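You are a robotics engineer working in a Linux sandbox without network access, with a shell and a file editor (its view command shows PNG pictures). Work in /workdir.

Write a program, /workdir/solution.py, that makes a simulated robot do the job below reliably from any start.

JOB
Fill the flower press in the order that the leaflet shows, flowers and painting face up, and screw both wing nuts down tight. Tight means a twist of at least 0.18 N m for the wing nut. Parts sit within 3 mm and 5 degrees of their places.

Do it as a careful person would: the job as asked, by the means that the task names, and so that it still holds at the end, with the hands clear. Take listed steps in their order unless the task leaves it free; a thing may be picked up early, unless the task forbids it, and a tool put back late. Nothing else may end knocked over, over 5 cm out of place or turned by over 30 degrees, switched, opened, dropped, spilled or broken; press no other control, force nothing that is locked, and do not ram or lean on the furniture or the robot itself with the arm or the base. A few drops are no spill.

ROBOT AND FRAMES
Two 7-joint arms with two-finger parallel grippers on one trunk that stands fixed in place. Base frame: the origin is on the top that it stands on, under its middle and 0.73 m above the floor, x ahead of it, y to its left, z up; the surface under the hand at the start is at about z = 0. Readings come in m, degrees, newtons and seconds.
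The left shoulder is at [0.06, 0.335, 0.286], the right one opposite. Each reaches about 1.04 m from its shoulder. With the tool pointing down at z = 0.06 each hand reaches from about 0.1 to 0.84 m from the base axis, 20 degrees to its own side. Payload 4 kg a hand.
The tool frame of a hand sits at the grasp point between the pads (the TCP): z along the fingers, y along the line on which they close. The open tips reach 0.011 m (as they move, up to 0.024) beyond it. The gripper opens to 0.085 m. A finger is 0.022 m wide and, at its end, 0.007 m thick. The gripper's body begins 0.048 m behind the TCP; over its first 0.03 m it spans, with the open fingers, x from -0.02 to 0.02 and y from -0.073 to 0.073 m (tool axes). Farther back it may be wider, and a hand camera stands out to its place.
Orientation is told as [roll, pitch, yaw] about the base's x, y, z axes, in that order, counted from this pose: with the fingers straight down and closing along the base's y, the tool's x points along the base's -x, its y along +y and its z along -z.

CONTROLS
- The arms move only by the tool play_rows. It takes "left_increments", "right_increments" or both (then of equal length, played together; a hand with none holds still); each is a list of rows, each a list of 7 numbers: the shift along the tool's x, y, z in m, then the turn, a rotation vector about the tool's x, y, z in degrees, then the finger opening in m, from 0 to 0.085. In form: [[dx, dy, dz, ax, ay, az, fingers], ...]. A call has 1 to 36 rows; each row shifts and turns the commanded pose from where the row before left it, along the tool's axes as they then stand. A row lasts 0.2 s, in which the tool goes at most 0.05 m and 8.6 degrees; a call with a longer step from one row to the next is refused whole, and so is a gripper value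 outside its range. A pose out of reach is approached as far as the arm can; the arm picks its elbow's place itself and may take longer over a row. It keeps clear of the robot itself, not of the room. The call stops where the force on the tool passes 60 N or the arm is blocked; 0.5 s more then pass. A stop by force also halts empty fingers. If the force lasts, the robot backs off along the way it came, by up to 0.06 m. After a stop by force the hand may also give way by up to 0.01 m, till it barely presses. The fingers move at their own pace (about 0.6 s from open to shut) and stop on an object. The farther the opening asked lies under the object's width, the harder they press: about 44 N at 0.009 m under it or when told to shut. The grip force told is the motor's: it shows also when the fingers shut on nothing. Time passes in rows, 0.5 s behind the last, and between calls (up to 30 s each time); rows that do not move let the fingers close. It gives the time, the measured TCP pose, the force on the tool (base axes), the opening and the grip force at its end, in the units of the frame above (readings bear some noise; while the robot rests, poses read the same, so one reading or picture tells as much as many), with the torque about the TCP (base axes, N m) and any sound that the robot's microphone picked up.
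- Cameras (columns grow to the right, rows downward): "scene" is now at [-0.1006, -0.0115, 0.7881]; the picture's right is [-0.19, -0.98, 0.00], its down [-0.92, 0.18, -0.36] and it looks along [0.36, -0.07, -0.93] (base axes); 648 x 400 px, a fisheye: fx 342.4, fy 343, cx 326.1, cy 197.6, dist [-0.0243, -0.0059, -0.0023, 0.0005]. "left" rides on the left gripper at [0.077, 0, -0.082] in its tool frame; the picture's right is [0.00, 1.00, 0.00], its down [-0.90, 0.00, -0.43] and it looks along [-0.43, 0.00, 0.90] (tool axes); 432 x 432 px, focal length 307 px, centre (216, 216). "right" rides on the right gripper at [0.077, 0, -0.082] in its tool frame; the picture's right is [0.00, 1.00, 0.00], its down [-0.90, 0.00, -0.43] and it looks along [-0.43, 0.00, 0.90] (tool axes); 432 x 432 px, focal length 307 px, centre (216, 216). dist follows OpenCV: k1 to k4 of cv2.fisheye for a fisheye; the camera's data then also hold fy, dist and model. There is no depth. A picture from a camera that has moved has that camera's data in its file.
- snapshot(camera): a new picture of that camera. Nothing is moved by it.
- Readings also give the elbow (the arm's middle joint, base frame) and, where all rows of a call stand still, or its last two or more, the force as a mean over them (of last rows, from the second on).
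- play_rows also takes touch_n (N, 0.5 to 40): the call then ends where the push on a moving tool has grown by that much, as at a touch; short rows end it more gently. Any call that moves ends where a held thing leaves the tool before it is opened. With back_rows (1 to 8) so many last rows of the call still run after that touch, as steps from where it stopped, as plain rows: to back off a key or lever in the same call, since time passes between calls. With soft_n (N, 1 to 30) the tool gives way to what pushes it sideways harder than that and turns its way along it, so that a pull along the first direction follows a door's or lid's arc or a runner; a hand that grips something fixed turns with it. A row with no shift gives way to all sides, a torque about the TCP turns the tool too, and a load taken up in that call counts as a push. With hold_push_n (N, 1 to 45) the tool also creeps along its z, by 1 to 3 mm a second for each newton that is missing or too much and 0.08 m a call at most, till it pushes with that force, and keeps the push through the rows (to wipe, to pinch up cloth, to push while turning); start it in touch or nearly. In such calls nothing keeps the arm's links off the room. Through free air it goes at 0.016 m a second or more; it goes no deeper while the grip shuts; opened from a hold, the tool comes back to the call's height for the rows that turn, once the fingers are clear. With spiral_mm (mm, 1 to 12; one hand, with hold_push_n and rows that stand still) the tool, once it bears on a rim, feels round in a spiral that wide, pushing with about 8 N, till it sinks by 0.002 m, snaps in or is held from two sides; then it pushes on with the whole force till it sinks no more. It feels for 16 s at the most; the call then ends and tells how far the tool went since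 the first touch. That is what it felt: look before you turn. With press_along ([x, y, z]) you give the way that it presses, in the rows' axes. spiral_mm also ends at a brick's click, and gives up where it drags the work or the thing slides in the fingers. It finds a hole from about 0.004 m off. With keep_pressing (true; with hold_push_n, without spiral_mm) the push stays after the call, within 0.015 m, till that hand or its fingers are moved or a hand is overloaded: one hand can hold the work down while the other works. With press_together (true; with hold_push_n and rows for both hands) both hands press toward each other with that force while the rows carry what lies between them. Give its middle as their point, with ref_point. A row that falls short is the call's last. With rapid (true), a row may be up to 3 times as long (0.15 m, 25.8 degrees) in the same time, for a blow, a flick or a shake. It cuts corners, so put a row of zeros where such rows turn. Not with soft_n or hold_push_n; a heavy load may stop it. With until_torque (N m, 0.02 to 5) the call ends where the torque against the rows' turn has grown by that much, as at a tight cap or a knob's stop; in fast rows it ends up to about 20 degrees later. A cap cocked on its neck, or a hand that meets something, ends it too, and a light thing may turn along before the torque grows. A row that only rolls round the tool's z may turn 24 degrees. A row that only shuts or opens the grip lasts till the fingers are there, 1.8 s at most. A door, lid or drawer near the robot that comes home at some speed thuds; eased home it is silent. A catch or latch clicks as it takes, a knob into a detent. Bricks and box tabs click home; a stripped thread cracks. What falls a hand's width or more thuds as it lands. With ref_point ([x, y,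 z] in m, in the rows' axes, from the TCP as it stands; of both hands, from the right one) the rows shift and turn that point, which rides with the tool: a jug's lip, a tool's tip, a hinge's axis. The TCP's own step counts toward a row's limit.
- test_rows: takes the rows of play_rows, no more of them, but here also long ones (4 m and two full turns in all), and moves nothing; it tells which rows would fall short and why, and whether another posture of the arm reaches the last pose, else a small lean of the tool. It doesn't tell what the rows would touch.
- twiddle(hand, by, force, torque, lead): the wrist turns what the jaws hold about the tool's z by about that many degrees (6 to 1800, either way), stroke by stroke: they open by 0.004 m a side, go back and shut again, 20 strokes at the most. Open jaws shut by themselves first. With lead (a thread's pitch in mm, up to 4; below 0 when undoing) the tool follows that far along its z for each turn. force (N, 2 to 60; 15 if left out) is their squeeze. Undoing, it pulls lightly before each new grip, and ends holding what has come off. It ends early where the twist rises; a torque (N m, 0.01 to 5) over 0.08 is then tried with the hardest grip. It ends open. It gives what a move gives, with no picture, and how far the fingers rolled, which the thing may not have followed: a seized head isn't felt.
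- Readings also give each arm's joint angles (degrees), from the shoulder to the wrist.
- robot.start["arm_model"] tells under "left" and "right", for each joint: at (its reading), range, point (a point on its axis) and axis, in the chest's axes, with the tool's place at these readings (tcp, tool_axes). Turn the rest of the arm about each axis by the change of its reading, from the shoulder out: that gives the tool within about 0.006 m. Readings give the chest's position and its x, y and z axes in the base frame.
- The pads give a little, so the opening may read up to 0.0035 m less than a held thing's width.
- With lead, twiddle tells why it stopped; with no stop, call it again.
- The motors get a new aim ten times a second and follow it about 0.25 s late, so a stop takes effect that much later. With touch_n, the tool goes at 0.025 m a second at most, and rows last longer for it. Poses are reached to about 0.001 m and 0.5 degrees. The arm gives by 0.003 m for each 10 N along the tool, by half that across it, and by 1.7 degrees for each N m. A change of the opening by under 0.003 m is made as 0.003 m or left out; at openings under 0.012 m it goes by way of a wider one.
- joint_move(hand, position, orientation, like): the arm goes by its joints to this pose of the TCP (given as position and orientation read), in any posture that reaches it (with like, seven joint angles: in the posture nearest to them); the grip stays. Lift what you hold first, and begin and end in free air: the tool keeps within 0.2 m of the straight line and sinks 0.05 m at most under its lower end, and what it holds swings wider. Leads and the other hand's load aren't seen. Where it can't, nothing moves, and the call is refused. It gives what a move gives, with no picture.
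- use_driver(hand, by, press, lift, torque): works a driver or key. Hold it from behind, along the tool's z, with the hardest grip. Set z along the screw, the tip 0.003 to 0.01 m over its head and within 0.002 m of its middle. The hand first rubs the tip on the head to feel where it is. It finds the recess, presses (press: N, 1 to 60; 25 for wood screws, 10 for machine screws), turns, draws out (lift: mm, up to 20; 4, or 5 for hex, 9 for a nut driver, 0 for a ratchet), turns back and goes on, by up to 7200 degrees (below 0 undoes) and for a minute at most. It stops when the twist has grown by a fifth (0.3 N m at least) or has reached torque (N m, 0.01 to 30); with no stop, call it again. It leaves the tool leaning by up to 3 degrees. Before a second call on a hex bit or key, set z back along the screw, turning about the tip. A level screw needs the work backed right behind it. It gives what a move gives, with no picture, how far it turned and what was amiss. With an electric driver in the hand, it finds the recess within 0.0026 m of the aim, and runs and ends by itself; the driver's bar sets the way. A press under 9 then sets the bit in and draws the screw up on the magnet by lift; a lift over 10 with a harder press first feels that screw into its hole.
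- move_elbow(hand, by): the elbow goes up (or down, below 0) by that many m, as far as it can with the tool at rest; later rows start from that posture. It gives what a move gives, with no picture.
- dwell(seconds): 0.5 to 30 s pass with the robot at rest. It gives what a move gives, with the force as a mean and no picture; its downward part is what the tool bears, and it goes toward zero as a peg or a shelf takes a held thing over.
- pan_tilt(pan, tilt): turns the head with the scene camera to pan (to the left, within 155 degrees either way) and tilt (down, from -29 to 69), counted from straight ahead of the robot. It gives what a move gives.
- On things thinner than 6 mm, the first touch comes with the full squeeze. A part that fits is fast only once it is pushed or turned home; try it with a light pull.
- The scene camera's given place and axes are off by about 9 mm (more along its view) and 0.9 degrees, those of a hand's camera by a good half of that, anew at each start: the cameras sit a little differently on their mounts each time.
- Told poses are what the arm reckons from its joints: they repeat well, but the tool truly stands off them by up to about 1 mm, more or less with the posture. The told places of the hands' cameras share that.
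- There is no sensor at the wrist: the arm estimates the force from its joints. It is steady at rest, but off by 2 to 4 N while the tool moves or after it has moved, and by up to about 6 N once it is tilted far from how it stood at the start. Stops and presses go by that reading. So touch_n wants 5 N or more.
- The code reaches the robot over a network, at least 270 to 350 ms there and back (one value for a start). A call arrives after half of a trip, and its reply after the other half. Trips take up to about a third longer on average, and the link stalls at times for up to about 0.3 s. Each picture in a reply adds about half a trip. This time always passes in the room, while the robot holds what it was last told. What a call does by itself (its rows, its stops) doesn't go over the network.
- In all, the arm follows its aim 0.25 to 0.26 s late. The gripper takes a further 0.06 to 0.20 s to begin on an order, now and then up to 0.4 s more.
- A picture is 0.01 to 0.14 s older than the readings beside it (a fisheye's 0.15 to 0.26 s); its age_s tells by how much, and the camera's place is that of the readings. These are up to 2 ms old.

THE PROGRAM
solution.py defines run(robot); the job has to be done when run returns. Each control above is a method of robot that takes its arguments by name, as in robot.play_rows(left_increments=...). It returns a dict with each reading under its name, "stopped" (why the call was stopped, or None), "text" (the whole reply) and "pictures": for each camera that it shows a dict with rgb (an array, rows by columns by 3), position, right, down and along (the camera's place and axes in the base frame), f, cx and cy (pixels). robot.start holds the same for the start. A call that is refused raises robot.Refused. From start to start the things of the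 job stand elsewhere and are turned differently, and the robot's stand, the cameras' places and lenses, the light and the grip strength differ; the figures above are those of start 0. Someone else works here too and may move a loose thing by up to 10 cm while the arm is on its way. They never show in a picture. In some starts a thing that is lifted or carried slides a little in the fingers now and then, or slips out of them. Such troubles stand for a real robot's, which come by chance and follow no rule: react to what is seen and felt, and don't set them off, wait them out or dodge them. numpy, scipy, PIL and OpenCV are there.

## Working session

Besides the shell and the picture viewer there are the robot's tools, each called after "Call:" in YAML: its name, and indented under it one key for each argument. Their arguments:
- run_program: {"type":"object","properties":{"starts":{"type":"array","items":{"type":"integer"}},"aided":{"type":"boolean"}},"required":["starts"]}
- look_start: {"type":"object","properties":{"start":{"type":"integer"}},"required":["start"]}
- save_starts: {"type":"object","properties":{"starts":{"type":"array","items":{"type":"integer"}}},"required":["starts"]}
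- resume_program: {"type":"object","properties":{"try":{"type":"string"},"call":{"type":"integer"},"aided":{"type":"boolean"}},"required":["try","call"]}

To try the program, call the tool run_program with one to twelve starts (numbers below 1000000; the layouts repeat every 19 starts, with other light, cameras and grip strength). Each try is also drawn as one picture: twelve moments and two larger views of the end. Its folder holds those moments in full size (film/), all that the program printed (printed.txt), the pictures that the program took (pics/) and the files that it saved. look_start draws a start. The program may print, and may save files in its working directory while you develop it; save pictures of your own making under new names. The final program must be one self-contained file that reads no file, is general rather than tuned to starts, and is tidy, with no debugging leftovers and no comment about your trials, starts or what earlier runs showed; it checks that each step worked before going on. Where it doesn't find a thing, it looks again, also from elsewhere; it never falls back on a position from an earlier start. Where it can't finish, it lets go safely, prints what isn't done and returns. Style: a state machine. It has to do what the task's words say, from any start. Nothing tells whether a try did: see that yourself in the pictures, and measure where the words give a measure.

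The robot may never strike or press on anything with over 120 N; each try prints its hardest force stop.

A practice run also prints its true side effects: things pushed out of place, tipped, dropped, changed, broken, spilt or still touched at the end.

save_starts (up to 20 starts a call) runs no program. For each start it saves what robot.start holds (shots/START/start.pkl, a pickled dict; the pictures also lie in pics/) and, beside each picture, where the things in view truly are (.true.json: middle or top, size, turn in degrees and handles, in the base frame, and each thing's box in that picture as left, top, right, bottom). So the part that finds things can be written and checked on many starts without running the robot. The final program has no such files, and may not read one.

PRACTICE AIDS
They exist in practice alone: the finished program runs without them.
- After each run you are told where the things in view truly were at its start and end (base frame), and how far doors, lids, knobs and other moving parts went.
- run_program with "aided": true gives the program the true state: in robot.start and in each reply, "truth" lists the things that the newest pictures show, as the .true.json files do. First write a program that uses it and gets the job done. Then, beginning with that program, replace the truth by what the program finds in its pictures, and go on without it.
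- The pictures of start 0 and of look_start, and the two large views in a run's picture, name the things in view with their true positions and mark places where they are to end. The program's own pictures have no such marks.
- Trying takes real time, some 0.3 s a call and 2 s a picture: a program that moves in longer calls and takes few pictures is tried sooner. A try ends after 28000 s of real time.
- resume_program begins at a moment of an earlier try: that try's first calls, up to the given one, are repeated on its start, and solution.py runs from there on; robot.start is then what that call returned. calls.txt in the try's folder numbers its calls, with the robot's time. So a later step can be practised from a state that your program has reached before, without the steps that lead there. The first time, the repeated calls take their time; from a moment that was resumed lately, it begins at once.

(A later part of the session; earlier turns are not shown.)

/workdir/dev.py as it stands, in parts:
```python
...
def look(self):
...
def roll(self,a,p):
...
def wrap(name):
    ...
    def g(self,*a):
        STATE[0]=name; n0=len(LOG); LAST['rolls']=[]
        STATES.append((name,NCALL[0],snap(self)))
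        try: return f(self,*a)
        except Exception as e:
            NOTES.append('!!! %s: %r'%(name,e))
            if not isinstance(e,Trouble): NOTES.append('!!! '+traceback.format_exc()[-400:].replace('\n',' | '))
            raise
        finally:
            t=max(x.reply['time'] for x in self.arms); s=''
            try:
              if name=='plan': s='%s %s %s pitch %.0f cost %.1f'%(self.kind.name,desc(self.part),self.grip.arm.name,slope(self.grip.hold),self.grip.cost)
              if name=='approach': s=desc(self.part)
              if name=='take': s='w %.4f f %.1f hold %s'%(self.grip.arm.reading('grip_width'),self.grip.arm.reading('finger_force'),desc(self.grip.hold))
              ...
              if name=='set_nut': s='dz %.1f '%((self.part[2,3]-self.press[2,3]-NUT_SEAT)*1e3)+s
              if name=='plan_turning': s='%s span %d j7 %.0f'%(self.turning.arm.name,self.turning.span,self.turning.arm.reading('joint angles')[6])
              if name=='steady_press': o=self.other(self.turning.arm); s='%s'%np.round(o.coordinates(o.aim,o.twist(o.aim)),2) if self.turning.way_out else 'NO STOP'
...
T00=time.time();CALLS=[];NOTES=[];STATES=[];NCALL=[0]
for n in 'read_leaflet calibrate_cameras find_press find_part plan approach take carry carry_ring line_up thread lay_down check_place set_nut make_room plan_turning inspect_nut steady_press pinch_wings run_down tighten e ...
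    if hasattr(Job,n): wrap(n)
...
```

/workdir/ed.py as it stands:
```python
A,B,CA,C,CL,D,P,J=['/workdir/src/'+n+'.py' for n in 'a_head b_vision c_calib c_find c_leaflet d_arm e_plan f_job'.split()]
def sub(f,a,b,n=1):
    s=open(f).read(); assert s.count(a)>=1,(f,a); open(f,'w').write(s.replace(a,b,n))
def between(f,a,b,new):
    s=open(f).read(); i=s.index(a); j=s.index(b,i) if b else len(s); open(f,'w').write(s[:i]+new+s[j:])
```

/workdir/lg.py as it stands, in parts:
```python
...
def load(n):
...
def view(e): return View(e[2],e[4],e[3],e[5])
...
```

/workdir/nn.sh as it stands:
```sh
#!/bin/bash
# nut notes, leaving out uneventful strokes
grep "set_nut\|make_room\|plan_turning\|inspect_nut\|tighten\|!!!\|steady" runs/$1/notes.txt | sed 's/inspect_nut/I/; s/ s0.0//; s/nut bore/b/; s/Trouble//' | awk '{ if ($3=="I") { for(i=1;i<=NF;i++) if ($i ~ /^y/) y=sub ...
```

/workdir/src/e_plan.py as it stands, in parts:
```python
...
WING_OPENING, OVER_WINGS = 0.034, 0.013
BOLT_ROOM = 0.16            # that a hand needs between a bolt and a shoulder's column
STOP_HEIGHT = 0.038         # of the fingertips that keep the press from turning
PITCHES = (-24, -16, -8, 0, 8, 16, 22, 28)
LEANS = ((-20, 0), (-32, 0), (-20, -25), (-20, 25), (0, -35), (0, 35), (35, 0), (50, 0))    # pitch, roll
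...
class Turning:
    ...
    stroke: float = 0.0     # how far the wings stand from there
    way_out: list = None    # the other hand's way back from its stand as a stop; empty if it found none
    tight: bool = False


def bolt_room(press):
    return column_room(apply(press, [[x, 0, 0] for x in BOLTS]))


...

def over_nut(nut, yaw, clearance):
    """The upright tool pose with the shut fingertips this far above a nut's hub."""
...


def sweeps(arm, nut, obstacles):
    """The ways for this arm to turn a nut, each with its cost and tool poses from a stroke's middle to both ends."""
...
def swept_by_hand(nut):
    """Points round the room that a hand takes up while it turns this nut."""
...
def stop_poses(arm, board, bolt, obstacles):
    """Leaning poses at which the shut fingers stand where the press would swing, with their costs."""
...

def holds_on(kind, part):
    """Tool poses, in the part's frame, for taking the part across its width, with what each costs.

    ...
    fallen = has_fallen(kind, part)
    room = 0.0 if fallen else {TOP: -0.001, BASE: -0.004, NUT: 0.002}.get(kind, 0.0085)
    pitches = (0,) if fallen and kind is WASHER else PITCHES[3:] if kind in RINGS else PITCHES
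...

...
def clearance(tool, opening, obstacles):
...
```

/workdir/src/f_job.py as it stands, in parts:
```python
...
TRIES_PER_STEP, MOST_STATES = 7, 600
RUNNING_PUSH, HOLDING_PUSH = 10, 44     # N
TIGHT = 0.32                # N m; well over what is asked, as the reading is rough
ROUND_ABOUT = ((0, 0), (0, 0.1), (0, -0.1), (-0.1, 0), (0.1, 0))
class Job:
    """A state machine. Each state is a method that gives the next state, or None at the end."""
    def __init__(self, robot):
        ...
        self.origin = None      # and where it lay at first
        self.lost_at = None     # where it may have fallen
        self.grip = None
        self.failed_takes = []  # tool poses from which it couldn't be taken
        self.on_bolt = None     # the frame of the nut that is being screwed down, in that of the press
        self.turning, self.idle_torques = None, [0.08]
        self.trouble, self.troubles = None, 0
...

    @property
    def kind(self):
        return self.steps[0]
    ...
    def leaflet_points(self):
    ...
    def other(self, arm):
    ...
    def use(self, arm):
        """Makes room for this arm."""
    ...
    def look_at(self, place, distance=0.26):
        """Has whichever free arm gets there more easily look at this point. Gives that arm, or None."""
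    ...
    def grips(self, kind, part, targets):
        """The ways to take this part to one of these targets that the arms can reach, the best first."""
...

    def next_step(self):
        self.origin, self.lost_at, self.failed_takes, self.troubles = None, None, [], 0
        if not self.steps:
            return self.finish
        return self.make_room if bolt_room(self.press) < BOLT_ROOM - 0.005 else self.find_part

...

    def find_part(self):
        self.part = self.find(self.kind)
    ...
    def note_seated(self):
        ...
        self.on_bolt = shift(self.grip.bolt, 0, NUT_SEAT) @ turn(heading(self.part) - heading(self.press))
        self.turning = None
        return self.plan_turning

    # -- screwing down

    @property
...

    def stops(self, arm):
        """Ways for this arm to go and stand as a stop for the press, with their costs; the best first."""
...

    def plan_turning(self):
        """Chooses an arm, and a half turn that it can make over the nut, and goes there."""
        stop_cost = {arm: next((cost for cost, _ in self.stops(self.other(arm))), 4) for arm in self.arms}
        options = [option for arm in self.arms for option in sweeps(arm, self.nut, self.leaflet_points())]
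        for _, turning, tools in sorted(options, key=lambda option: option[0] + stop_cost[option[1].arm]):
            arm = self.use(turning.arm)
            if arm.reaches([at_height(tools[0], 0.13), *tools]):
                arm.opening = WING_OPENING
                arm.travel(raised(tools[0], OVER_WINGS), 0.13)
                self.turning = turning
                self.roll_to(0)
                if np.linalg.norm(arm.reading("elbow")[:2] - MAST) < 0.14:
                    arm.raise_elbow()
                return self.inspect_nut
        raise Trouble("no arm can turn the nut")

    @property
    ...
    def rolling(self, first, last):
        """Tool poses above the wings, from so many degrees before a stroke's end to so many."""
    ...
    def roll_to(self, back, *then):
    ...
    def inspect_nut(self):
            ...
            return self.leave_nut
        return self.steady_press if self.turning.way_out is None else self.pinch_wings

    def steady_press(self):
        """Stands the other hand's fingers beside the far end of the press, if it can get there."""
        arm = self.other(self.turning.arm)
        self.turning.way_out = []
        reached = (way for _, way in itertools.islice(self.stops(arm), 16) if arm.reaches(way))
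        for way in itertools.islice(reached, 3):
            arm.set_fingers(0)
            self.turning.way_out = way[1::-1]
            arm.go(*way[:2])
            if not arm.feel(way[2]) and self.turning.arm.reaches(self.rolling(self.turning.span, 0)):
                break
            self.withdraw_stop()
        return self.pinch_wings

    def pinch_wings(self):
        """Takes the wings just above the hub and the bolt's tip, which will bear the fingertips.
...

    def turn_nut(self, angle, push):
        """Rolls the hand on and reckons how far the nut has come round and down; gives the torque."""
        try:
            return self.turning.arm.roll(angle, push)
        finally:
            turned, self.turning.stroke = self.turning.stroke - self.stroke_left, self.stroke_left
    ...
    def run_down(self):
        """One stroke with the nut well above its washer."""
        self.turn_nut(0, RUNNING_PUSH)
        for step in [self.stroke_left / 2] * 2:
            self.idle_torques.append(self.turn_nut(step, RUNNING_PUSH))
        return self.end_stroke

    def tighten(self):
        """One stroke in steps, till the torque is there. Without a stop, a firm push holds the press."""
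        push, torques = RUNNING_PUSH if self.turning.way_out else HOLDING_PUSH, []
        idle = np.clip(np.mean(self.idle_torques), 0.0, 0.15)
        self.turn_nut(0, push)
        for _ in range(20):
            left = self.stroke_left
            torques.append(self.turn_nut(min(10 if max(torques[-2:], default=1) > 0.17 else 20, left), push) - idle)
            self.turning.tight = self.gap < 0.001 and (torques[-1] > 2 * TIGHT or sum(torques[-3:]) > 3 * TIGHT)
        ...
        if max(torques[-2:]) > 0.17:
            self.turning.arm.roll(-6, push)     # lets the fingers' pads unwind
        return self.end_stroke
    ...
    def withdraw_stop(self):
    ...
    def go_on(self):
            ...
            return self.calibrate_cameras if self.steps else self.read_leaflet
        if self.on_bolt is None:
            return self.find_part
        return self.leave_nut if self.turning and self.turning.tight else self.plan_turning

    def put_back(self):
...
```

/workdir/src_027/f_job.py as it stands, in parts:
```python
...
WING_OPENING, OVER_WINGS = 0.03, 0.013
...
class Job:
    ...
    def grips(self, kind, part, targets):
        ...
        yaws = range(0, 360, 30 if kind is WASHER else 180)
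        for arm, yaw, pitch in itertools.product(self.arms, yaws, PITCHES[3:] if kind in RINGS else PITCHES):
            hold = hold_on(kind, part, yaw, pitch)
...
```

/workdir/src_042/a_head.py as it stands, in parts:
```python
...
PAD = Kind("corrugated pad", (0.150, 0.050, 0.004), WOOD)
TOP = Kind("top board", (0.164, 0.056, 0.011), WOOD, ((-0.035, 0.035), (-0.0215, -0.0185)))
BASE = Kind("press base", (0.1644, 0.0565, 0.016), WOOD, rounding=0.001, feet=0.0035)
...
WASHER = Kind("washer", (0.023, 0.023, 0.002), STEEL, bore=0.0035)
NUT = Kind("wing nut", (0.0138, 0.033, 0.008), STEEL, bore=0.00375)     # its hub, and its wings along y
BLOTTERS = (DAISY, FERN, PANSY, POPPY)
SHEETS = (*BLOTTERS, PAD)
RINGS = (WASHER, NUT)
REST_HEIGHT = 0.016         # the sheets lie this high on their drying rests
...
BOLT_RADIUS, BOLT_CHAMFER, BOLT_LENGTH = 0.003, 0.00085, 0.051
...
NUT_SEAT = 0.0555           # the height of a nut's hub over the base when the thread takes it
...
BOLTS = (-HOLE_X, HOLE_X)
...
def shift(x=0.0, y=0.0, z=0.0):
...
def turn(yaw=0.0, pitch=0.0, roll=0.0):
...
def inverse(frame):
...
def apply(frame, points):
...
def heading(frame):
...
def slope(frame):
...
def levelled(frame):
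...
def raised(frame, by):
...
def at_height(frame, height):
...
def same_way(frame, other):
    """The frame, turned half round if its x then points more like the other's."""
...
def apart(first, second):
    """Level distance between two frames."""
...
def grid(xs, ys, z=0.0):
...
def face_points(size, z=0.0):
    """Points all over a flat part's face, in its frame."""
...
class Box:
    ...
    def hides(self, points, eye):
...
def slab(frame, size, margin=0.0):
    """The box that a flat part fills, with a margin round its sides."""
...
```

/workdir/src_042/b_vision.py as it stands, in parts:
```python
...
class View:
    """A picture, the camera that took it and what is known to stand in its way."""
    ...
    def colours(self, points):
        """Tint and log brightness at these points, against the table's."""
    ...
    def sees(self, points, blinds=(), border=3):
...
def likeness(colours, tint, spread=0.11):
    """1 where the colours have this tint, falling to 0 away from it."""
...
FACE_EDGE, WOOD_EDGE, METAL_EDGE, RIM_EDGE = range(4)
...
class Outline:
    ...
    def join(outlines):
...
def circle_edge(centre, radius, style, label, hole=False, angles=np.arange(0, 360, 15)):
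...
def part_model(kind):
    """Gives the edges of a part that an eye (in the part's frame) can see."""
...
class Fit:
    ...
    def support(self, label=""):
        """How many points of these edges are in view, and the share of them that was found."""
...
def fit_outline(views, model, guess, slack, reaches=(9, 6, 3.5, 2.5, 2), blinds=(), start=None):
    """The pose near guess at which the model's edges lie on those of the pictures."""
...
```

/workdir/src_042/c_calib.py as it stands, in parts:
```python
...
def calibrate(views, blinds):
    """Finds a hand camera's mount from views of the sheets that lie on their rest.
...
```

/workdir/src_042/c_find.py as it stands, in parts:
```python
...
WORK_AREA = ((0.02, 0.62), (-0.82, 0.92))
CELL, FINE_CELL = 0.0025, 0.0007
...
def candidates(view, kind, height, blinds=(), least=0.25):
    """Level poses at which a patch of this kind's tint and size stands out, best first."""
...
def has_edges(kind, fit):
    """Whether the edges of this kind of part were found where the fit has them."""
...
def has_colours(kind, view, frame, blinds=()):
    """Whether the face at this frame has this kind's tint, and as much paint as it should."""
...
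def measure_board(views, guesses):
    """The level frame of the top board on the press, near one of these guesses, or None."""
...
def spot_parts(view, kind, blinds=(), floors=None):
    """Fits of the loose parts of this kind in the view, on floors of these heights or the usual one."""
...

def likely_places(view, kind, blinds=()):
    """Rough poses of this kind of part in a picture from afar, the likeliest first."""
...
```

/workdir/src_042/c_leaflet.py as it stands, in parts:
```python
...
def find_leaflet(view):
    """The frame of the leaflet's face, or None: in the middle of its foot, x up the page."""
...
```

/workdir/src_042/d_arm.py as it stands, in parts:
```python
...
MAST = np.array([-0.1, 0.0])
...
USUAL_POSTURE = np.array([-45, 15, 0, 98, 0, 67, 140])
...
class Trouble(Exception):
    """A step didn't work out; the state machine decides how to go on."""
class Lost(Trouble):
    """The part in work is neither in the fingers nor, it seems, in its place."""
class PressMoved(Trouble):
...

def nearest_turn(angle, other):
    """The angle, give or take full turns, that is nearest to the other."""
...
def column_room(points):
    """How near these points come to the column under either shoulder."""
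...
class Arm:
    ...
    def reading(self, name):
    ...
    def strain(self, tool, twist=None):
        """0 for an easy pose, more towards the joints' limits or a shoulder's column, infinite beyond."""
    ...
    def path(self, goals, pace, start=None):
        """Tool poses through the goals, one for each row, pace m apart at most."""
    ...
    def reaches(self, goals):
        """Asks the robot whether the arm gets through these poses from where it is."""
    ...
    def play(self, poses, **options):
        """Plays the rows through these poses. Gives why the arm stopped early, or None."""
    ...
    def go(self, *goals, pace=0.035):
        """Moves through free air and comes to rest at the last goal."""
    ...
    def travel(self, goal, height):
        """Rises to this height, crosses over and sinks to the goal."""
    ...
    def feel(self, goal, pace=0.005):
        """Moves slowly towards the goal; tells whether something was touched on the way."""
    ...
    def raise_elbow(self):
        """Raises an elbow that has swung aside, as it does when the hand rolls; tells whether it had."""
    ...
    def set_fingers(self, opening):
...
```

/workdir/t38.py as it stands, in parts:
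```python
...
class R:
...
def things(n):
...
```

```bash
cd /workdir; cat > t43.py <<'E'
from lg import *
import sys
for run in sys.argv[1:]:
    L,S=load(run); lf=S[1][2]['leaflet']; bl=[Box(lf,(-0.01,-0.22,-0.2),(0.31,0.22,0.004))]
    V=[view(e) for e in L[:6]]
    for v in V:
        o=[]
        for k in BLOTTERS:
            c=candidates(v,k,REST_HEIGHT+.003,bl)
            if not c: o.append(k.name[:3]+' nocand'); continue
            s=k.name[:3]
            for sl in (play(0.01, 0.004, 0.3, 5), play(0.015, 0.015, 10, 6)):
                f=fit_outline([v],part_model(k),c[0],sl,(9,6,3.5,2.5,2),bl)
                s+=' z%.0f s%.2f e%d c%d;'%(f.frame[2,3]*1e3,f.support()[1],has_edges(k,f),has_colours(k,v,f.frame,bl))
            pts=apply(f.frame,grid(np.linspace(-.05,.05,10),[-.02,.02])); m=v.sees(pts)
            if m.any(): s+=' tint %s'%np.round(np.median(v.colours(pts)[m],0)[:2]-k.tint,2)
            o.append(s)
        print(' | '.join(o))
E
python t43.py 043_start42 043_start52 043_start41
```

```text
dai nocand | fer z17 s0.16 e0 c1; z10 s0.16 e0 c1; tint [-0.03 -0.11] | pan nocand | pop z24 s0.22 e0 c1; z26 s0.45 e0 c1; tint [-0.02 -0.01]
dai z29 s1.00 e1 c1; z24 s0.55 e0 c1; tint [-0.02  0.04] | fer z14 s0.28 e0 c1; z16 s0.21 e0 c1; tint [-0.04 -0.19] | pan nocand | pop z21 s0.16 e0 c1; z27 s0.18 e0 c1; tint [-0.    0.04]
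dai nocand | fer z29 s1.00 e1 c1; z29 s1.00 e1 c1; tint [0.03 0.06] | pan nocand | pop z30 s0.47 e0 c1; z21 s0.48 e0 c1; tint [-0.03 -0.01]
dai z28 s1.00 e1 c1; z28 s1.00 e1 c1; tint [-0.02  0.03] | fer z27 s1.00 e1 c1; z27 s1.00 e1 c1; tint [0.03 0.06] | pan z26 s0.52 e0 c1; z23 s0.52 e0 c1; tint [ 0.01 -0.07] | pop z27 s0.62 e0 c1; z22 s0.63 e0 c1; tint [-0.02 -0.01]
dai nocand | fer z29 s1.00 e1 c1; z26 s0.56 e0 c1; tint [0.02 0.06] | pan nocand | pop z29 s0.49 e0 c1; z23 s0.48 e0 c1; tint [-0.03 -0.01]
dai z17 s0.22 e0 c1; z16 s0.28 e0 c1; tint [-0.03  0.03] | fer z13 s0.23 e0 c1; z12 s0.22 e0 c1; tint [ 0.04 -0.27] | pan z19 s0.18 e0 c0; z7 s0.15 e0 c1; tint [0.   0.11] | pop z31 s0.43 e0 c1; z30 s0.44 e0 c1; tint [-0.02 -0.04]
dai z34 s1.00 e1 c1; z34 s1.00 e1 c1; tint [-0.02  0.04] | fer z33 s1.00 e1 c1; z33 s1.00 e1 c1; tint [0.07 0.05] | pan nocand | pop z33 s1.00 e1 c1; z34 s1.00 e1 c1; tint [-0.01 -0.02]
dai z33 s0.51 e0 c1; z30 s0.53 e0 c1; tint [-0.02  0.03] | fer z19 s0.18 e0 c1; z12 s0.20 e0 c1; tint [0.05 0.05] | pan z34 s1.00 e1 c1; z34 s1.00 e1 c1; tint [ 0.01 -0.05] | pop z34 s0.48 e0 c1; z19 s0.48 e0 c1; tint [-0.   -0.05]
dai z33 s0.58 e0 c1; z33 s0.60 e0 c1; tint [-0.03  0.04] | fer z19 s0.11 e0 c1; z3 s0.22 e0 c1; tint [ 0.01 -0.09] | pan nocand | pop z25 s0.29 e0 c1; z33 s0.64 e0 c1; tint [-0.02 -0.02]
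dai z33 s0.49 e0 c1; z33 s0.50 e0 c1; tint [-0.03  0.01] | fer z15 s0.15 e0 c1; z13 s0.22 e0 c1; tint [ 0.02 -0.27] | pan z34 s0.49 e0 c1; z22 s0.51 e0 c1; tint [-0.   -0.05] | pop z33 s0.48 e0 c1; z28 s0.51 e0 c1; tint [-0.01 -0.06]
dai z22 s0.76 e0 c1; z22 s0.76 e0 c1; tint [-0.03  0.04] | fer z17 s0.17 e0 c1; z17 s0.20 e0 c1; tint [-0.49 -0.12] | pan nocand | pop z34 s0.58 e0 c1; z33 s0.58 e0 c1; tint [-0.02 -0.01]
dai z36 s0.49 e0 c1; z38 s0.49 e0 c1; tint [-0.03  0.01] | fer nocand | pan z27 s0.20 e0 c1; z24 s0.57 e0 c1; tint [ 0.   -0.05] | pop z36 s0.53 e0 c1; z31 s0.50 e0 c1; tint [-0.01 -0.05]
dai nocand | fer z28 s1.00 e1 c1; z28 s1.00 e1 c1; tint [0.04 0.06] | pan nocand | pop z27 s0.52 e0 c1; z27 s0.51 e0 c1; tint [-0.02 -0.  ]
dai z26 s1.00 e1 c1; z26 s1.00 e1 c1; tint [-0.03  0.04] | fer z28 s0.99 e1 c1; z28 s0.99 e1 c1; tint [0.04 0.05] | pan nocand | pop z27 s0.56 e0 c1; z27 s0.56 e0 c1; tint [-0.03 -0.01]
dai z26 s1.00 e1 c1; z26 s1.00 e1 c1; tint [-0.03  0.03] | fer z27 s1.00 e1 c1; z27 s1.00 e1 c1; tint [0.03 0.05] | pan nocand | pop z27 s1.00 e1 c1; z27 s1.00 e1 c1; tint [-0.03 -0.02]
dai z26 s0.53 e0 c1; z17 s0.56 e0 c1; tint [-0.02  0.03] | fer z28 s1.00 e1 c1; z27 s1.00 e1 c1; tint [0.04 0.04] | pan z28 s0.99 e1 c1; z27 s0.99 e1 c1; tint [ 0.02 -0.08] | pop z26 s0.48 e0 c1; z24 s0.49 e0 c1; tint [-0.02 -0.02]
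dai z23 s0.99 e1 c1; z24 s0.98 e1 c1; tint [-0.03  0.04] | fer z27 s1.00 e1 c1; z27 s1.00 e1 c1; tint [0.03 0.05] | pan nocand | pop z25 s0.45 e0 c1; z23 s0.49 e0 c1; tint [-0.03 -0.01]
dai z26 s0.52 e0 c1; z26 s0.52 e0 c1; tint [-0.02  0.03] | fer nocand | pan z28 s1.00 e1 c1; z28 s1.00 e1 c1; tint [ 0.02 -0.08] | pop z26 s0.43 e0 c1; z21 s0.42 e0 c1; tint [-0.01 -0.06]
```

```bash
cd /workdir; python - <<'E'
from ed import *
between(CA,"    kinds, frames, seen = [], [], []\n","    if len({view for",'''    # The sheets seem to lie as much too high as the camera stands lower than it is told.
    floors = REST_HEIGHT + np.array([0, 0.011, -0.011, 0.022, -0.02])
    spotted = [(view, kind, levelled(fit.frame)) for view, kind in itertools.product(views, SHEETS)
               for fit in spot_parts(view, kind, blinds, list(floors))]
    kinds, frames, seen = [], [], []
    for view, kind, frame in spotted:
        if abs(frame[2, 3] - np.median([other[2, 3] for _, _, other in spotted])) > 0.008:
            continue
        known = [i for i, other in enumerate(frames) if kinds[i] is kind and apart(frame, other) < 0.035]
        if not known:
            kinds.append(kind)
            frames.append(frame)
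        index = known[0] if known else len(frames) - 1
        seen.append((index, view, same_way(frame, frames[index])))
''')
E
cat > t44.py <<'E'
from lg import *
import sys,time,dv
from multiprocessing import Pool
def one(run):
    L,S=load(run); lf=S[1][2]['leaflet']; bl=[Box(lf,(-0.01,-0.22,-0.2),(0.31,0.22,0.004))]; o=run
    for arm in('left','right'):
        E=[e for e in L if e[0]=='calibrate_cameras' and e[1]==arm][:6]
        if len(E)<6: continue
        V=[view(e) for e in E]; R=[]
        _a=adjust_mount
        def adj(*a):
            r=_a(*a); R.append((len(a[2]),r)); return r
        dv.adjust_mount=adj; t=time.time(); c=calibrate(V,bl); dv.adjust_mount=_a
        old=[e[4] for e in L if e[1]==arm][-1]
        if not R: o+=' NONE'; continue
        n,r=R[-1]; o+=' | n%d k%d %s miss %.2f d %s %.0fs'%(n,len(r[1]),np.round(r[0][:3]*1e3,1),r[2],np.round((r[0]-old)[:3]*1e3,1),time.time()-t)
    return o
if __name__=='__main__':
    print('\n'.join(Pool(2).map(one,[r[5:] for r in sorted(glob.glob('runs/04[123]*')) if '041_start10' not in r])))
E
python t44.py
```

```text
041_start0 | n16 k4 [0.3 1.8 1.6] miss 0.12 d [-0.  -0.  -0.1] 30s | n15 k4 [0.7 0.6 0.5] miss 0.16 d [0. 0. 0.] 23s
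041_start1 | n18 k4 [-0.7 -3.6 -1.5] miss 0.14 d [0. 0. 0.] 25s | n20 k4 [ 6.4  0.8 13.1] miss 0.22 d [-0.1 -0.  -0.1] 26s
041_start16 | n19 k4 [-0.5 -1.3 -2.7] miss 0.16 d [-0. -0. -0.] 27s | n19 k4 [3.7 3.6 7.4] miss 0.16 d [0. 0. 0.] 23s
041_start3 | n18 k4 [ 0.8 -3.7  5.2] miss 0.16 d [0. 0. 0.] 32s | n17 k4 [6.1 3.7 8.6] miss 0.16 d [-0.   0.1  0.1] 24s
041_start6 | n20 k4 [1.7 0.3 4.5] miss 0.14 d [-0. -0. -0.] 27s | n19 k4 [ 2.4  1.2 -7. ] miss 0.23 d [-0.1 -0.  -0. ] 20s
042_start1 | n19 k4 [-0.5 -3.9 -1.8] miss 0.14 d [-0.  0. -0.] 29s | n15 k4 [ 6.8  1.3 13.4] miss 0.23 d [ 0.1 -0.2  0. ] 25s
042_start10 | n18 k4 [-0.1 -2.2 -1.5] miss 0.18 d [0. 0. 0.] 33s | n19 k4 [5.5 0.2 9.1] miss 0.17 d [0.1 0.  0. ] 26s
042_start16 | n19 k4 [-0.7 -0.8 -2.7] miss 0.14 d [0. 0. 0.] 30s | n19 k4 [3.7 3.5 7.4] miss 0.15 d [-0.  0.  0.] 25s
042_start2 | n16 k4 [3.1 1.4 0.2] miss 0.13 d [-0.  0. -0.] 26s | n19 k4 [-4.  -2.4  6.3] miss 0.15 d [ 0.1 -0.1 -0.1] 25s
043_start39 | n17 k4 [ 2.9 -1.6  7.3] miss 0.10 d [ 0.1 -0.4 -0.4] 30s | n20 k4 [-5.4  0.6  0.3] miss 0.15 d [-0. -0. -0.] 25s
043_start41 | n18 k5 [-1.1 -2.6  7.6] miss 0.13 d [ 0.2 -0.5 -0.3] 30s | n17 k4 [-0.1  3.2  3.3] miss 0.23 d [0.1 0.  0. ] 24s
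043_start42 | n14 k4 [-1.6  2.1 11.5] miss 0.16 d [-1.6  2.1 11.5] 28s
043_start43 | n20 k5 [-3.5  1.3 -8.9] miss 0.15 d [ 0.1 -0.  -0.4] 26s | n20 k4 [-0.   5.5 -0.1] miss 0.19 d [ 0.  -0.  -0.1] 22s
043_start45 | n18 k4 [-0.5  5.8 -2.1] miss 0.12 d [-0.   0.  -0.1] 27s | n12 k4 [-0.4  2.7  7.3] miss 0.13 d [-0.   0.1 -0. ] 20s
043_start52 | n18 k4 [-1.5  2.  18.3] miss 0.14 d [-1.5  2.  18.3] 29s
043_start54 | n19 k4 [-0.9  0.8 -2.8] miss 0.17 d [ 0. -0. -0.] 26s | n18 k4 [-6.5  2.   0.2] miss 0.19 d [ 0.  -0.1 -0. ] 23s
043_start56 | n18 k4 [-0.5  0.3 -6.5] miss 0.14 d [ 0. -0.  0.] 29s | n19 k4 [-0.7 -2.7 -9.2] miss 0.15 d [-0. -0. -0.] 23s
```

```bash
cd /workdir; cat > t45.py <<'E'
from t38 import *
j=Job(R(0)); j.layers=[*BLOTTERS,PAD,PAD,PAD,PAD,TOP]; j.leaflet=shift(.55,0.1,0)@turn(0,-60)
def one(a):
    x,y=a; o='%.2f %.2f '%(x,y)
    for yaw in range(0,180,20):
        j.press=shift(x,y,.016)@turn(yaw); w=[]
        for b in BOLTS:
            j.on_bolt=shift(b,0,.055); best=9
            for a in j.arms:
                c=next((c for c,_,_ in sweeps(a,j.nut,j.leaflet_points()) if c<.6),None) or min([c for c,_,_ in sweeps(a,j.nut,j.leaflet_points())]+[9])
                if c<3: best=min(best,c+next((c for c,_ in j.stops(j.other(a))),9))
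            w.append(best)
        o+=' %4.1f'%max(w)
    return o
if __name__=='__main__':
    t=time.time(); print('yaw       ',*['%4d'%y for y in range(0,180,20)]); print('\n'.join(Pool(2).map(one,[(x,y) for x in(.2,.27,.34,.41) for y in (-.2,-.1,0,.1,.2,.28)]))); print(time.time()-t)
E
timeout 560 python t45.py
```

```text
yaw           0   20   40   60   80  100  120  140  160
0.20 -0.20   0.5  9.0  2.4  9.0  9.0  9.0  9.0  9.0  0.9
0.20 -0.10   0.8  0.2  1.0  9.0  9.0  9.0  1.5  0.3  1.0
0.20 0.00   2.1  1.3  1.1  1.2  1.9  9.0  1.5  0.9  2.3
0.20 0.10   1.6  1.2  0.9  0.9  1.2  9.0  9.0  2.3  2.2
0.20 0.20   3.2  1.6  9.0  9.0  2.1  9.0  9.0  4.0  9.0
0.20 0.28   9.0  9.0  9.0  5.4  5.4  4.6  9.0  9.0  9.0
0.27 -0.20   0.3  0.1  0.6  1.0  9.0  1.2 -0.0 -0.2  0.1
0.27 -0.10   0.9  0.7  1.0  1.3  9.0  1.2  0.4  0.1  0.8
0.27 0.00   2.2  1.8  0.7  1.4  1.9  1.2  1.0  0.1  0.8
0.27 0.10   1.5  1.2  0.9  0.8  0.7  1.1  0.3  0.1  0.8
0.27 0.20   2.5  1.2  0.9  0.5  0.7  9.0  9.0  9.0  1.9
0.27 0.28   1.6  9.0  1.3  0.5  9.0  9.0  9.0  9.0  2.7
0.34 -0.20  -0.1  0.1  0.6  0.9  1.0 -0.0 -0.2 -0.3 -0.2
0.34 -0.10   0.4  0.6  1.0  1.3  1.0  1.2 -0.0 -0.2  0.1
0.34 0.00   1.2  1.4  1.2  1.4  1.0  1.2 -0.0 -0.2  0.3
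0.34 0.10   1.1  1.2  0.9  0.7  0.7  0.5 -0.0 -0.3  0.1
0.34 0.20   0.4  1.2  0.9  0.5  0.4 -0.0 -0.2 -0.3  0.1
0.34 0.28   1.5  1.3  0.9  0.5  0.1 -0.0 -0.1  0.0  9.0
0.41 -0.20  -0.1  0.1  0.6  0.9  1.0 -0.0 -0.2 -0.3 -0.2
0.41 -0.10   0.2  0.4  1.1  1.1  1.0 -0.0 -0.2 -0.3 -0.2
0.41 0.00   0.4  1.1  1.5  0.9  1.0  0.2 -0.2 -0.3  0.1
0.41 0.10   0.4  1.2  1.9  0.9  0.4 -0.0 -0.2 -0.3  0.1
0.41 0.20   0.9  1.2  2.4  0.9  0.2 -0.0 -0.2 -0.3 -0.1
0.41 0.28   1.5  1.2  9.0  0.6  0.2  0.3  0.8  1.5  2.5
298.7264783382416
```

```bash
cd /workdir; python - <<'E'
from ed import *
# vision: the bare table
sub(C,'''def likely_places(''','''def table_room(views, press):
    """Gives a function that tells how far some points keep from whatever isn't bare table or this box."""
    points = grid(*(np.arange(*span, CELL) for span in WORK_AREA))
    bare = np.any([view.sees(points, [press]) & (likeness(view.colours(points), (0, 0)) > 0.5) for view in views], 0)
    bare |= np.all([press.hides(points, view.eye) for view in views], 0)
    without_specks = cv2.morphologyEx(bare.astype(np.uint8), cv2.MORPH_CLOSE, np.ones((4, 4)))
    distances = CELL * cv2.distanceTransform(without_specks, cv2.DIST_L2, 3)

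    def room(places):
        columns, rows = np.round((places[:, :2] - points[0, 0, :2]) / CELL).astype(int).T
        return distances[rows.clip(0, len(distances) - 1), columns.clip(0, distances.shape[1] - 1)].min()
    return room


def likely_places(''')
sub(D,'''def nearest_turn(''','''class Cramped(Trouble):
    """The hands have no room to work on the press where it stands."""


def nearest_turn(''')
between(P,"def bolt_room(press):","def over_nut(",'''def slides(press, room):
    """Ways over the bare table, as frames of the base, to places that suit both arms; the best first."""
    outline = np.vstack([face_points(BASE.size), face_points((0.03, BASE.size[1] + 0.04))])
    least = min(0.012, room(apply(press, outline)))

    def awkwardness(move):
        x, y = press[:2, 3] + move[:2]
        askew = abs((heading(press) + move[2] - EASY_HEADING + 90) % 180 - 90)
        return (askew / 40 + max(0, abs(x - EASY_X) - 0.04) / 0.05 + max(0, abs(y) - 0.15) / 0.06
                + np.hypot(*move[:2]) / 0.15 + abs(move[2]) / 150)

    steps, offered = np.arange(-0.15, 0.151, 0.015), [(0, 0, 0)]
    for move in sorted(itertools.product(steps, steps, range(-90, 91, 15)), key=awkwardness):
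        if (np.abs(np.subtract(offered, move)) < (0.025, 0.025, 20)).all(1).any():
            continue
        way = [shift(x, y) @ press @ turn(yaw) for x, y, yaw in np.linspace(0, move, 11)]
        if all(room(apply(frame, outline)) >= least for frame in way[::-1]):
            offered.append(move)
            yield way


''')
sub(P,"""BOLT_ROOM = 0.16            # that a hand needs between a bolt and a shoulder's column
""","""BOLT_ROOM = 0.16            # that a hand needs between a bolt and a shoulder's column
EASY_X, EASY_HEADING = 0.37, 130    # where one hand can best hold the press while the other turns a nut
""")
sub(P,"{TOP: -0.001, BASE: -0.004, NUT: 0.002}","{TOP: -0.001, BASE: -0.009, NUT: 0.002}")
sub(P,"PITCHES[3:] if kind in RINGS else PITCHES","PITCHES if kind in (*SHEETS, TOP) else PITCHES[3:]")
sub(P,'''    way_out: list = None    # the other hand's way back from its stand as a stop; empty if it found none
''','''    way_out: tuple = ()     # the other hand's way back from its stand as a stop
''')
sub(P,'''def holds_on(''','''def stops(arm, board, bolt, leaflet):
    """Ways for this arm to go and stand as a stop for the press, with their costs; the best first."""
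    base = at_height(board, BASE.size[2])
    far_nut = circle_edge((-bolt, 0, BOLT_LENGTH + 0.008), NUT.size[1] / 2, FACE_EDGE, "").point
    obstacles = np.vstack([leaflet, swept_by_hand(base @ shift(bolt, 0, NUT_SEAT)), apply(base, far_nut)])
    for cost, tool in sorted(stop_poses(arm, board, bolt, obstacles), key=lambda option: option[0]):
        way = [raised(tool, 0.03) @ shift(z=-0.08), raised(tool, 0.03), tool]
        if all(clearance(each, 0, obstacles) > 0.005 for each in arm.path(way, 0.03, arm.parking)):
            yield cost, way


def holds_on(''')
between(J,"    def next_step(self):","    def find_part(self):",'''    def next_step(self):
        self.origin, self.lost_at, self.failed_takes, self.trouble, self.troubles = None, None, [], None, 0
        return self.check_room if self.steps else self.finish

''')
between(J,"    def stops(self, arm):","    @property\n    def stroke_left",'''    def plan_turning(self):
        """Chooses an arm, and a half turn that it can make over the nut, and goes there."""
        self.turning = None
        for _, turning, tools in self.turnings(self.press, self.bolt)[:30]:
            arm = self.use(turning.arm)
            if arm.reaches([at_height(tools[0], 0.13), *tools]):
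                arm.opening = WING_OPENING
                arm.travel(raised(tools[0], OVER_WINGS), 0.13)
                self.turning = turning
                self.roll_to(0)
                if np.linalg.norm(arm.reading("elbow")[:2] - MAST) < 0.14:
                    arm.raise_elbow()
                return self.inspect_nut
        raise Cramped("no arm can turn the nut")

''')
sub(J,'''    # -- screwing down
''','''    # -- making room for the hands

    def turnings(self, press, bolt):
        """The ways to turn a nut with the other hand as a stop, with their costs; the best first."""
        leaflet, options = self.leaflet_points(), []
        for arm in self.arms:
            for stop_cost, _ in itertools.islice(stops(self.other(arm), raised(press, self.stack), bolt, leaflet), 1):
                options += [(cost + stop_cost, turning, tools)
                            for cost, turning, tools in sweeps(arm, press @ shift(bolt, 0, NUT_SEAT), leaflet)]
        return sorted(options, key=lambda option: option[0])

    def has_room(self, press, most_cost):
        """Whether the nuts that are still to be tightened can be, with the press at this frame."""
        bolts = self.bare[NUT] + ([] if self.on_bolt is None else [self.bolt])
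        return all(column_room(apply(press, [bolt, 0, 0])) > BOLT_ROOM
                   and any(cost < most_cost for cost, _, _ in self.turnings(press, bolt)) for bolt in bolts)

    def check_room(self):
        if self.kind in RINGS and self.lost_at is None and self.troubles < TRIES_PER_STEP - 2:
            if isinstance(self.trouble, Cramped) or not self.has_room(self.press, 2):
                return self.plan_slide
        return self.resume

    def resume(self):
        return self.find_part if self.on_bolt is None else self.plan_turning

    def plan_slide(self):
        """Looks for bare table round the filled press, and chooses a better place for it and a grip."""
        middle = self.press[:3, 3] + [(EASY_X - self.press[0, 3]) / 2, 0, 0]
        views = [arm.view for aside in (0.06, -0.06) if (arm := self.look_at(middle + [0, aside, 0], 0.36))]
        self.find_board(views)
        room = table_room(views, slab(raised(self.press, BOLT_LENGTH), (*BASE.size[:2], 0.07), 0.003))
        for self.slide in itertools.islice(slides(self.press, room), 12):
            if not self.has_room(self.slide[-1], 1.5):
                continue
            target = raised(inverse(self.press) @ self.slide[-1], -BASE.size[2] - self.stack)
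            for self.grip in self.grips(BASE, self.press, [target])[:8]:
                arm, tools = self.grip.arm, [frame @ self.grip.hold for frame in self.slide]
                if (np.isfinite(sum(map(arm.strain, tools)))
                        and self.use(arm).reaches([raised(tools[0], 0.1), *tools[::2], raised(tools[-1], 0.1)])):
                    return self.slide_press
        return self.resume

    def find_board(self, views):
        """Measures the filled press anew by its top board."""
        board = measure_board(views, [raised(self.press, self.stack)])
        if board is None:
            raise PressMoved()
        self.press = at_height(board, BASE.size[2])

    def slide_press(self):
        arm, hold, width = self.grip.arm, self.grip.hold, BASE.size[1]
        arm.opening = width + 0.014
        arm.travel(raised(self.press @ hold, 0.1), 0.13)
        self.find_board([arm.look()])
        arm.go(raised(self.press @ hold, 0.05))
        if arm.feel(self.press @ hold):
            raise Trouble("a finger has met something beside the press")
        arm.set_fingers(width - 0.004)
        if not arm.grips():
            raise PressMoved()
        try:
            arm.go(*(raised(frame @ hold, 0.002) for frame in self.slide[1:]), self.slide[-1] @ hold, pace=0.012)
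        finally:
            self.press = at_height(levelled(arm.aim @ inverse(hold)), BASE.size[2])
        arm.set_fingers(width + 0.014)
        arm.go(raised(arm.aim, 0.1))
        self.find_board([arm.look()])
        return self.resume

    # -- screwing down
''')
sub(J,'''        return self.steady_press if self.turning.way_out is None else self.pinch_wings
''','''        return self.pinch_wings if self.turning.way_out else self.steady_press
''')
between(J,"    def steady_press(self):","    def pinch_wings",'''    def steady_press(self):
        """Stands the other hand's fingers beside the far end of the press, so that it can't turn along."""
        arm = self.other(self.turning.arm)
        ways = itertools.islice(stops(arm, raised(self.press, self.stack), self.bolt, self.leaflet_points()), 16)
        for way in itertools.islice((way for _, way in ways if arm.reaches(way)), 3):
            arm.set_fingers(0)
            self.turning.way_out = way[1::-1]
            arm.go(*way[:2])
            if not arm.feel(way[2]) and self.turning.arm.reaches(self.rolling(self.turning.span, 0)):
                return self.pinch_wings
            self.withdraw_stop()
        raise Cramped("the other hand can't get to the press")

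''')
sub(J,"RUNNING_PUSH, HOLDING_PUSH = 10, 44     # N\n","PUSH = 10                   # N, on a nut that is being turned\n")
sub(J,"def turn_nut(self, angle, push):","def turn_nut(self, angle):")
sub(J,"self.turning.arm.roll(angle, push)\n        finally","self.turning.arm.roll(angle, PUSH)\n        finally")
sub(J,"self.turn_nut(0, RUNNING_PUSH)","self.turn_nut(0)")
sub(J,"self.turn_nut(step, RUNNING_PUSH)","self.turn_nut(step)")
between(J,"    def tighten(self):","        for _ in range(20):",'''    def tighten(self):
        """One stroke in steps, till the torque is there."""
        idle, torques = np.clip(np.mean(self.idle_torques), 0.0, 0.15), []
        self.turn_nut(0)
''')
sub(J,"else 20, left), push) - idle)","else 20, left)) - idle)")
sub(J,"roll(-6, push)     #","roll(-6, PUSH)     #")
sub(J,"            self.turning.way_out = []\n            arm.play","            self.turning.way_out = ()\n            arm.play")
sub(J,'''        if self.on_bolt is None:
            return self.find_part
        return self.leave_nut if self.turning and self.turning.tight else self.plan_turning
''','''        return self.leave_nut if self.turning and self.turning.tight else self.check_room
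''')
sub(J,"        self.turning = None\n        return self.plan_turning\n","        self.lost_at = None\n        return self.plan_turning\n")
sub(J,"            self.on_bolt = None\n            raise Lost(\"the nut has come","            self.on_bolt = None\n            raise Lost(\"the nut has come")
sub(J,"        self.grip = None\n","        self.grip = None\n        self.slide = None       # the way of the press to a better place\n")
E
sed -i 's/set_nut make_room plan_turning/set_nut check_room plan_slide slide_press plan_turning/; s/(.survey_press.,.make_room.)/("survey_press","slide_press","check_room")/' dev.py
sed -i "s/              if name=='plan_turning'/              if name=='plan_slide': s='%s -> %s %s pitch %.0f'%(desc(self.press),desc(self.slide[-1]),self.grip.arm.name,slope(self.grip.hold))\n&/" dev.py
sed -i 's/make_room/slide/' nn.sh; grep -n "self.turning\b" src/f_job.py | head -60; grep -n "^ *def recover" -A16 src/f_job.py
```

```text
30:        self.turning, self.idle_torques = None, [0.08]
550:        self.turning = None
556:                self.turning = turning
565:        return (heading(self.turning.arm.aim @ TOOL_DOWN) - self.turning.end + 90) % 360 - 90
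569:        return [over_nut(self.nut, self.turning.end + back, OVER_WINGS)
573:        self.turning.arm.go(*self.rolling(self.stroke_left, back)[1:], *then)
577:        arm, bolt = self.turning.arm, self.bolt
579:        self.roll_to(min(180, self.turning.span))
590:        if self.turning.tight:
592:        return self.pinch_wings if self.turning.way_out else self.steady_press
596:        arm = self.other(self.turning.arm)
600:            self.turning.way_out = way[1::-1]
602:            if not arm.feel(way[2]) and self.turning.arm.reaches(self.rolling(self.turning.span, 0)):
612:        arm, end = self.turning.arm, self.turning.end
613:        self.turning.stroke = 10 + (heading(self.nut) + 90 - end - 10) % 180
614:        back = min(self.turning.span, self.turning.stroke)
629:            return self.turning.arm.roll(angle, PUSH)
631:            turned, self.turning.stroke = self.turning.stroke - self.stroke_left, self.stroke_left
648:            self.turning.tight = self.gap < 0.001 and (torques[-1] > 2 * TIGHT or sum(torques[-3:]) > 3 * TIGHT)
649:            if self.turning.tight or not 3 < self.stroke_left < left - 3:
652:            self.turning.arm.roll(-6, PUSH)     # lets the fingers' pads unwind
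657:        arm, turning, left = self.turning.arm, self.turning, self.stroke_left
677:        self.on_bolt, self.turning = None, None
682:        if self.turning and self.turning.way_out:
683:            arm, way = self.other(self.turning.arm), self.turning.way_out
684:            self.turning.way_out = ()
693:            arm = self.turning.arm if self.turning else self.grip.arm
734:        return self.leave_nut if self.turning and self.turning.tight else self.check_room
690:    def recover(self):
691-        """Brings the hands up into free air and chooses how to go on."""
692-        if isinstance(self.trouble, Lost):
693-            arm = self.turning.arm if self.turning else self.grip.arm
694-            self.lost_at = at_height(arm.aim @ inverse(self.grip.hold), 0.02)[:3, 3]
695-        self.withdraw_stop()
696-        for arm in self.arms:
697-            if not arm.parked:
698-                arm.holding = arm.holding and arm.grips()
699-                if not arm.holding:
700-                    arm.set_fingers(max(arm.opening, arm.reading("grip_width") + 0.012))
701-                arm.rise(0.15)
702-        if self.troubles >= TRIES_PER_STEP or not isinstance(self.trouble, (PressMoved, Lost)):
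703-            return self.go_on
704-        return self.survey_press
705-
706-    def survey_press(self):
```

```bash
cd /workdir; python - <<'E'
from ed import *
between(C,"    bare = np.any([view.sees(points, [press])","    without_specks",'''    shown = np.array([view.sees(points, [press]) for view in views])
    green = np.array([likeness(view.colours(points), (0, 0)) > 0.5 for view in views])
    bare = (shown & green).any(0) | (~shown.any(0) & np.any([view.sees(points) for view in views], 0))
''')
sub(C,"whatever isn't bare table or this box.","whatever isn't bare table or behind this box.")
sub(P,"""face_points((0.03, BASE.size[1] + 0.04))])
    least = min(0.012, room(apply(press, outline)))
""","""face_points((0.03, BASE.size[1] + 0.036))])
""")
sub(P,">= least for frame","> 0.008 for frame")
sub(J,'''        return self.leave_nut if self.turning and self.turning.tight else self.check_room
''','''        if self.turning and self.turning.tight:
            return self.leave_nut
        self.turning = None
        return self.check_room
''')
sub(J,'''goes there."""
        self.turning = None
''','''goes there."""
''')
E
cat > t46.py <<'E'
from t38 import *
import re
def one(n):
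    T=things(n); j=Job(R(n)); t=[t for t in T if t['name']=='flower press base'][0]
    j.press=shift(*t['centre'][:2],.016)@turn(t['yaw']); j.layers=[*BLOTTERS,PAD,PAD,PAD,PAD,TOP]; j.steps=[WASHER]
    j.leaflet=find_leaflet(View(j.robot.start['pictures']['scene']))
    if j.leaflet is None: j.leaflet=shift(.55,0,0)@turn(0,-60)
    for a in j.arms: a.view=V0; a.aim=a.parking; a.reply=dict(a.reply); a.reply[a.name+'_joint angles']=USUAL_POSTURE; a.parked=True
    P=[j.leaflet_points()]
    for t in T:
        f=shift(*t['centre'][:2])@turn(t['yaw'])
        if re.search('blotter|corrugated',t['name']): P.append(apply(f,face_points((.11,.035))))
        if re.search('washer|nut|block',t['name']): P.append(apply(f,face_points((.05,.05))))
    from scipy.spatial import cKDTree
    P=np.vstack(P); tr=cKDTree(P[P[:,2]<.03][:,:2]); room=lambda p: tr.query(p[:,:2])[0].min()
    t0=time.time(); o='%2d %s y%.0f '%(n,np.round(j.press[:2,3]*1e3),heading(j.press))
    if j.has_room(j.press,2): o+='ok '
    for i,w in enumerate(itertools.islice(slides(j.press,room),12)):
        if not j.has_room(w[-1],1.5): continue
        tg=raised(inverse(j.press)@w[-1],-BASE.size[2]-j.stack)
        g=[g for g in j.grips(BASE,j.press,[tg])[:8] if np.isfinite(sum(g.arm.strain(f@g.hold) for f in w))]
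        if g: o+='-> #%d %s y%.0f %s%d/%.1f n%d'%(i,np.round(w[-1][:2,3]*1e3),heading(w[-1]),g[0].arm.name[0],slope(g[0].hold),g[0].cost,len(g)); break
    return o+' %.0fs'%(time.time()-t0)
if __name__=='__main__':
    print('\n'.join(Pool(2).map(one,range(19))))
E
timeout 560 python t46.py
```

```text
 0 [294. -53.] y75 -> #0 [339. -53.] y135 r8/2.6 n8 5s
 1 [209. 277.] y-157 -> #0 [329. 142.] y128 r0/3.3 n7 3s
 2 [313. 170.] y-27 ok -> #0 [328. 140.] y-42 r8/2.8 n8 6s
 3 [200. 195.] y128 -> #0 [335. 150.] y128 r8/2.9 n8 5s
 4 [238. 146.] y109 -> #0 [328. 146.] y124 r8/2.8 n8 7s
 5 [196.  60.] y161 ok -> #0 [331.  60.] y131 l8/2.7 n8 6s
 6 [ 228. -224.] y-15 ok -> #0 [ 333. -149.] y-45 l8/2.9 n8 7s
 7 [238.  62.] y-108 ok -> #0 [328.  62.] y-48 l8/2.6 n8 5s
 8 [279. -13.] y10 ok -> #0 [339. -13.] y-50 r8/2.7 n8 6s
 9 [ 343. -173.] y91 ok -> #0 [ 343. -143.] y121 r8/2.6 n8 7s
10 [178. 185.] y152 -> #0 [328. 140.] y137 r8/2.9 n8 5s
11 [312.  -3.] y-15 ok -> #0 [327.  -3.] y-45 r8/2.7 n8 8s
12 [241. -15.] y17 ok -> #0 [331. -15.] y-43 r8/2.7 n8 7s
13 [395. -15.] y155 ok -> #0 [395. -15.] y125 r8/2.7 n8 7s
14 [ 177. -181.] y170 ok -> #0 [ 327. -151.] y125 l8/2.9 n8 6s
15 [230.  19.] y139 ok -> #0 [335.  19.] y139 l8/2.7 n8 8s
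16 [211. 244.] y-157 -> #0 [331. 139.] y128 r8/3.0 n8 5s
17 [301.  50.] y-76 ok -> #0 [331.  50.] y-46 l8/2.6 n8 7s
18 [264. 305.] y-131 ok -> #0 [339. 155.] y-56 r8/3.1 n5 5s
```

```bash
cd /workdir; ls runs/043_start41/film; python -c "
import cv2; im=cv2.imread('runs/043_start41/film.png'); print(im.shape); cv2.imwrite('v/m.png',im[im.shape[0]*55//100:])"
```

```text
00_0s.png
01_55s.png
02_96s.png
03_161s.png
04_265s.png
05_371s.png
06_578s.png
07_757s.png
08_937s.png
09_1157s.png
10_1354s.png
11_1655s.png
(1000, 1280, 3)
```

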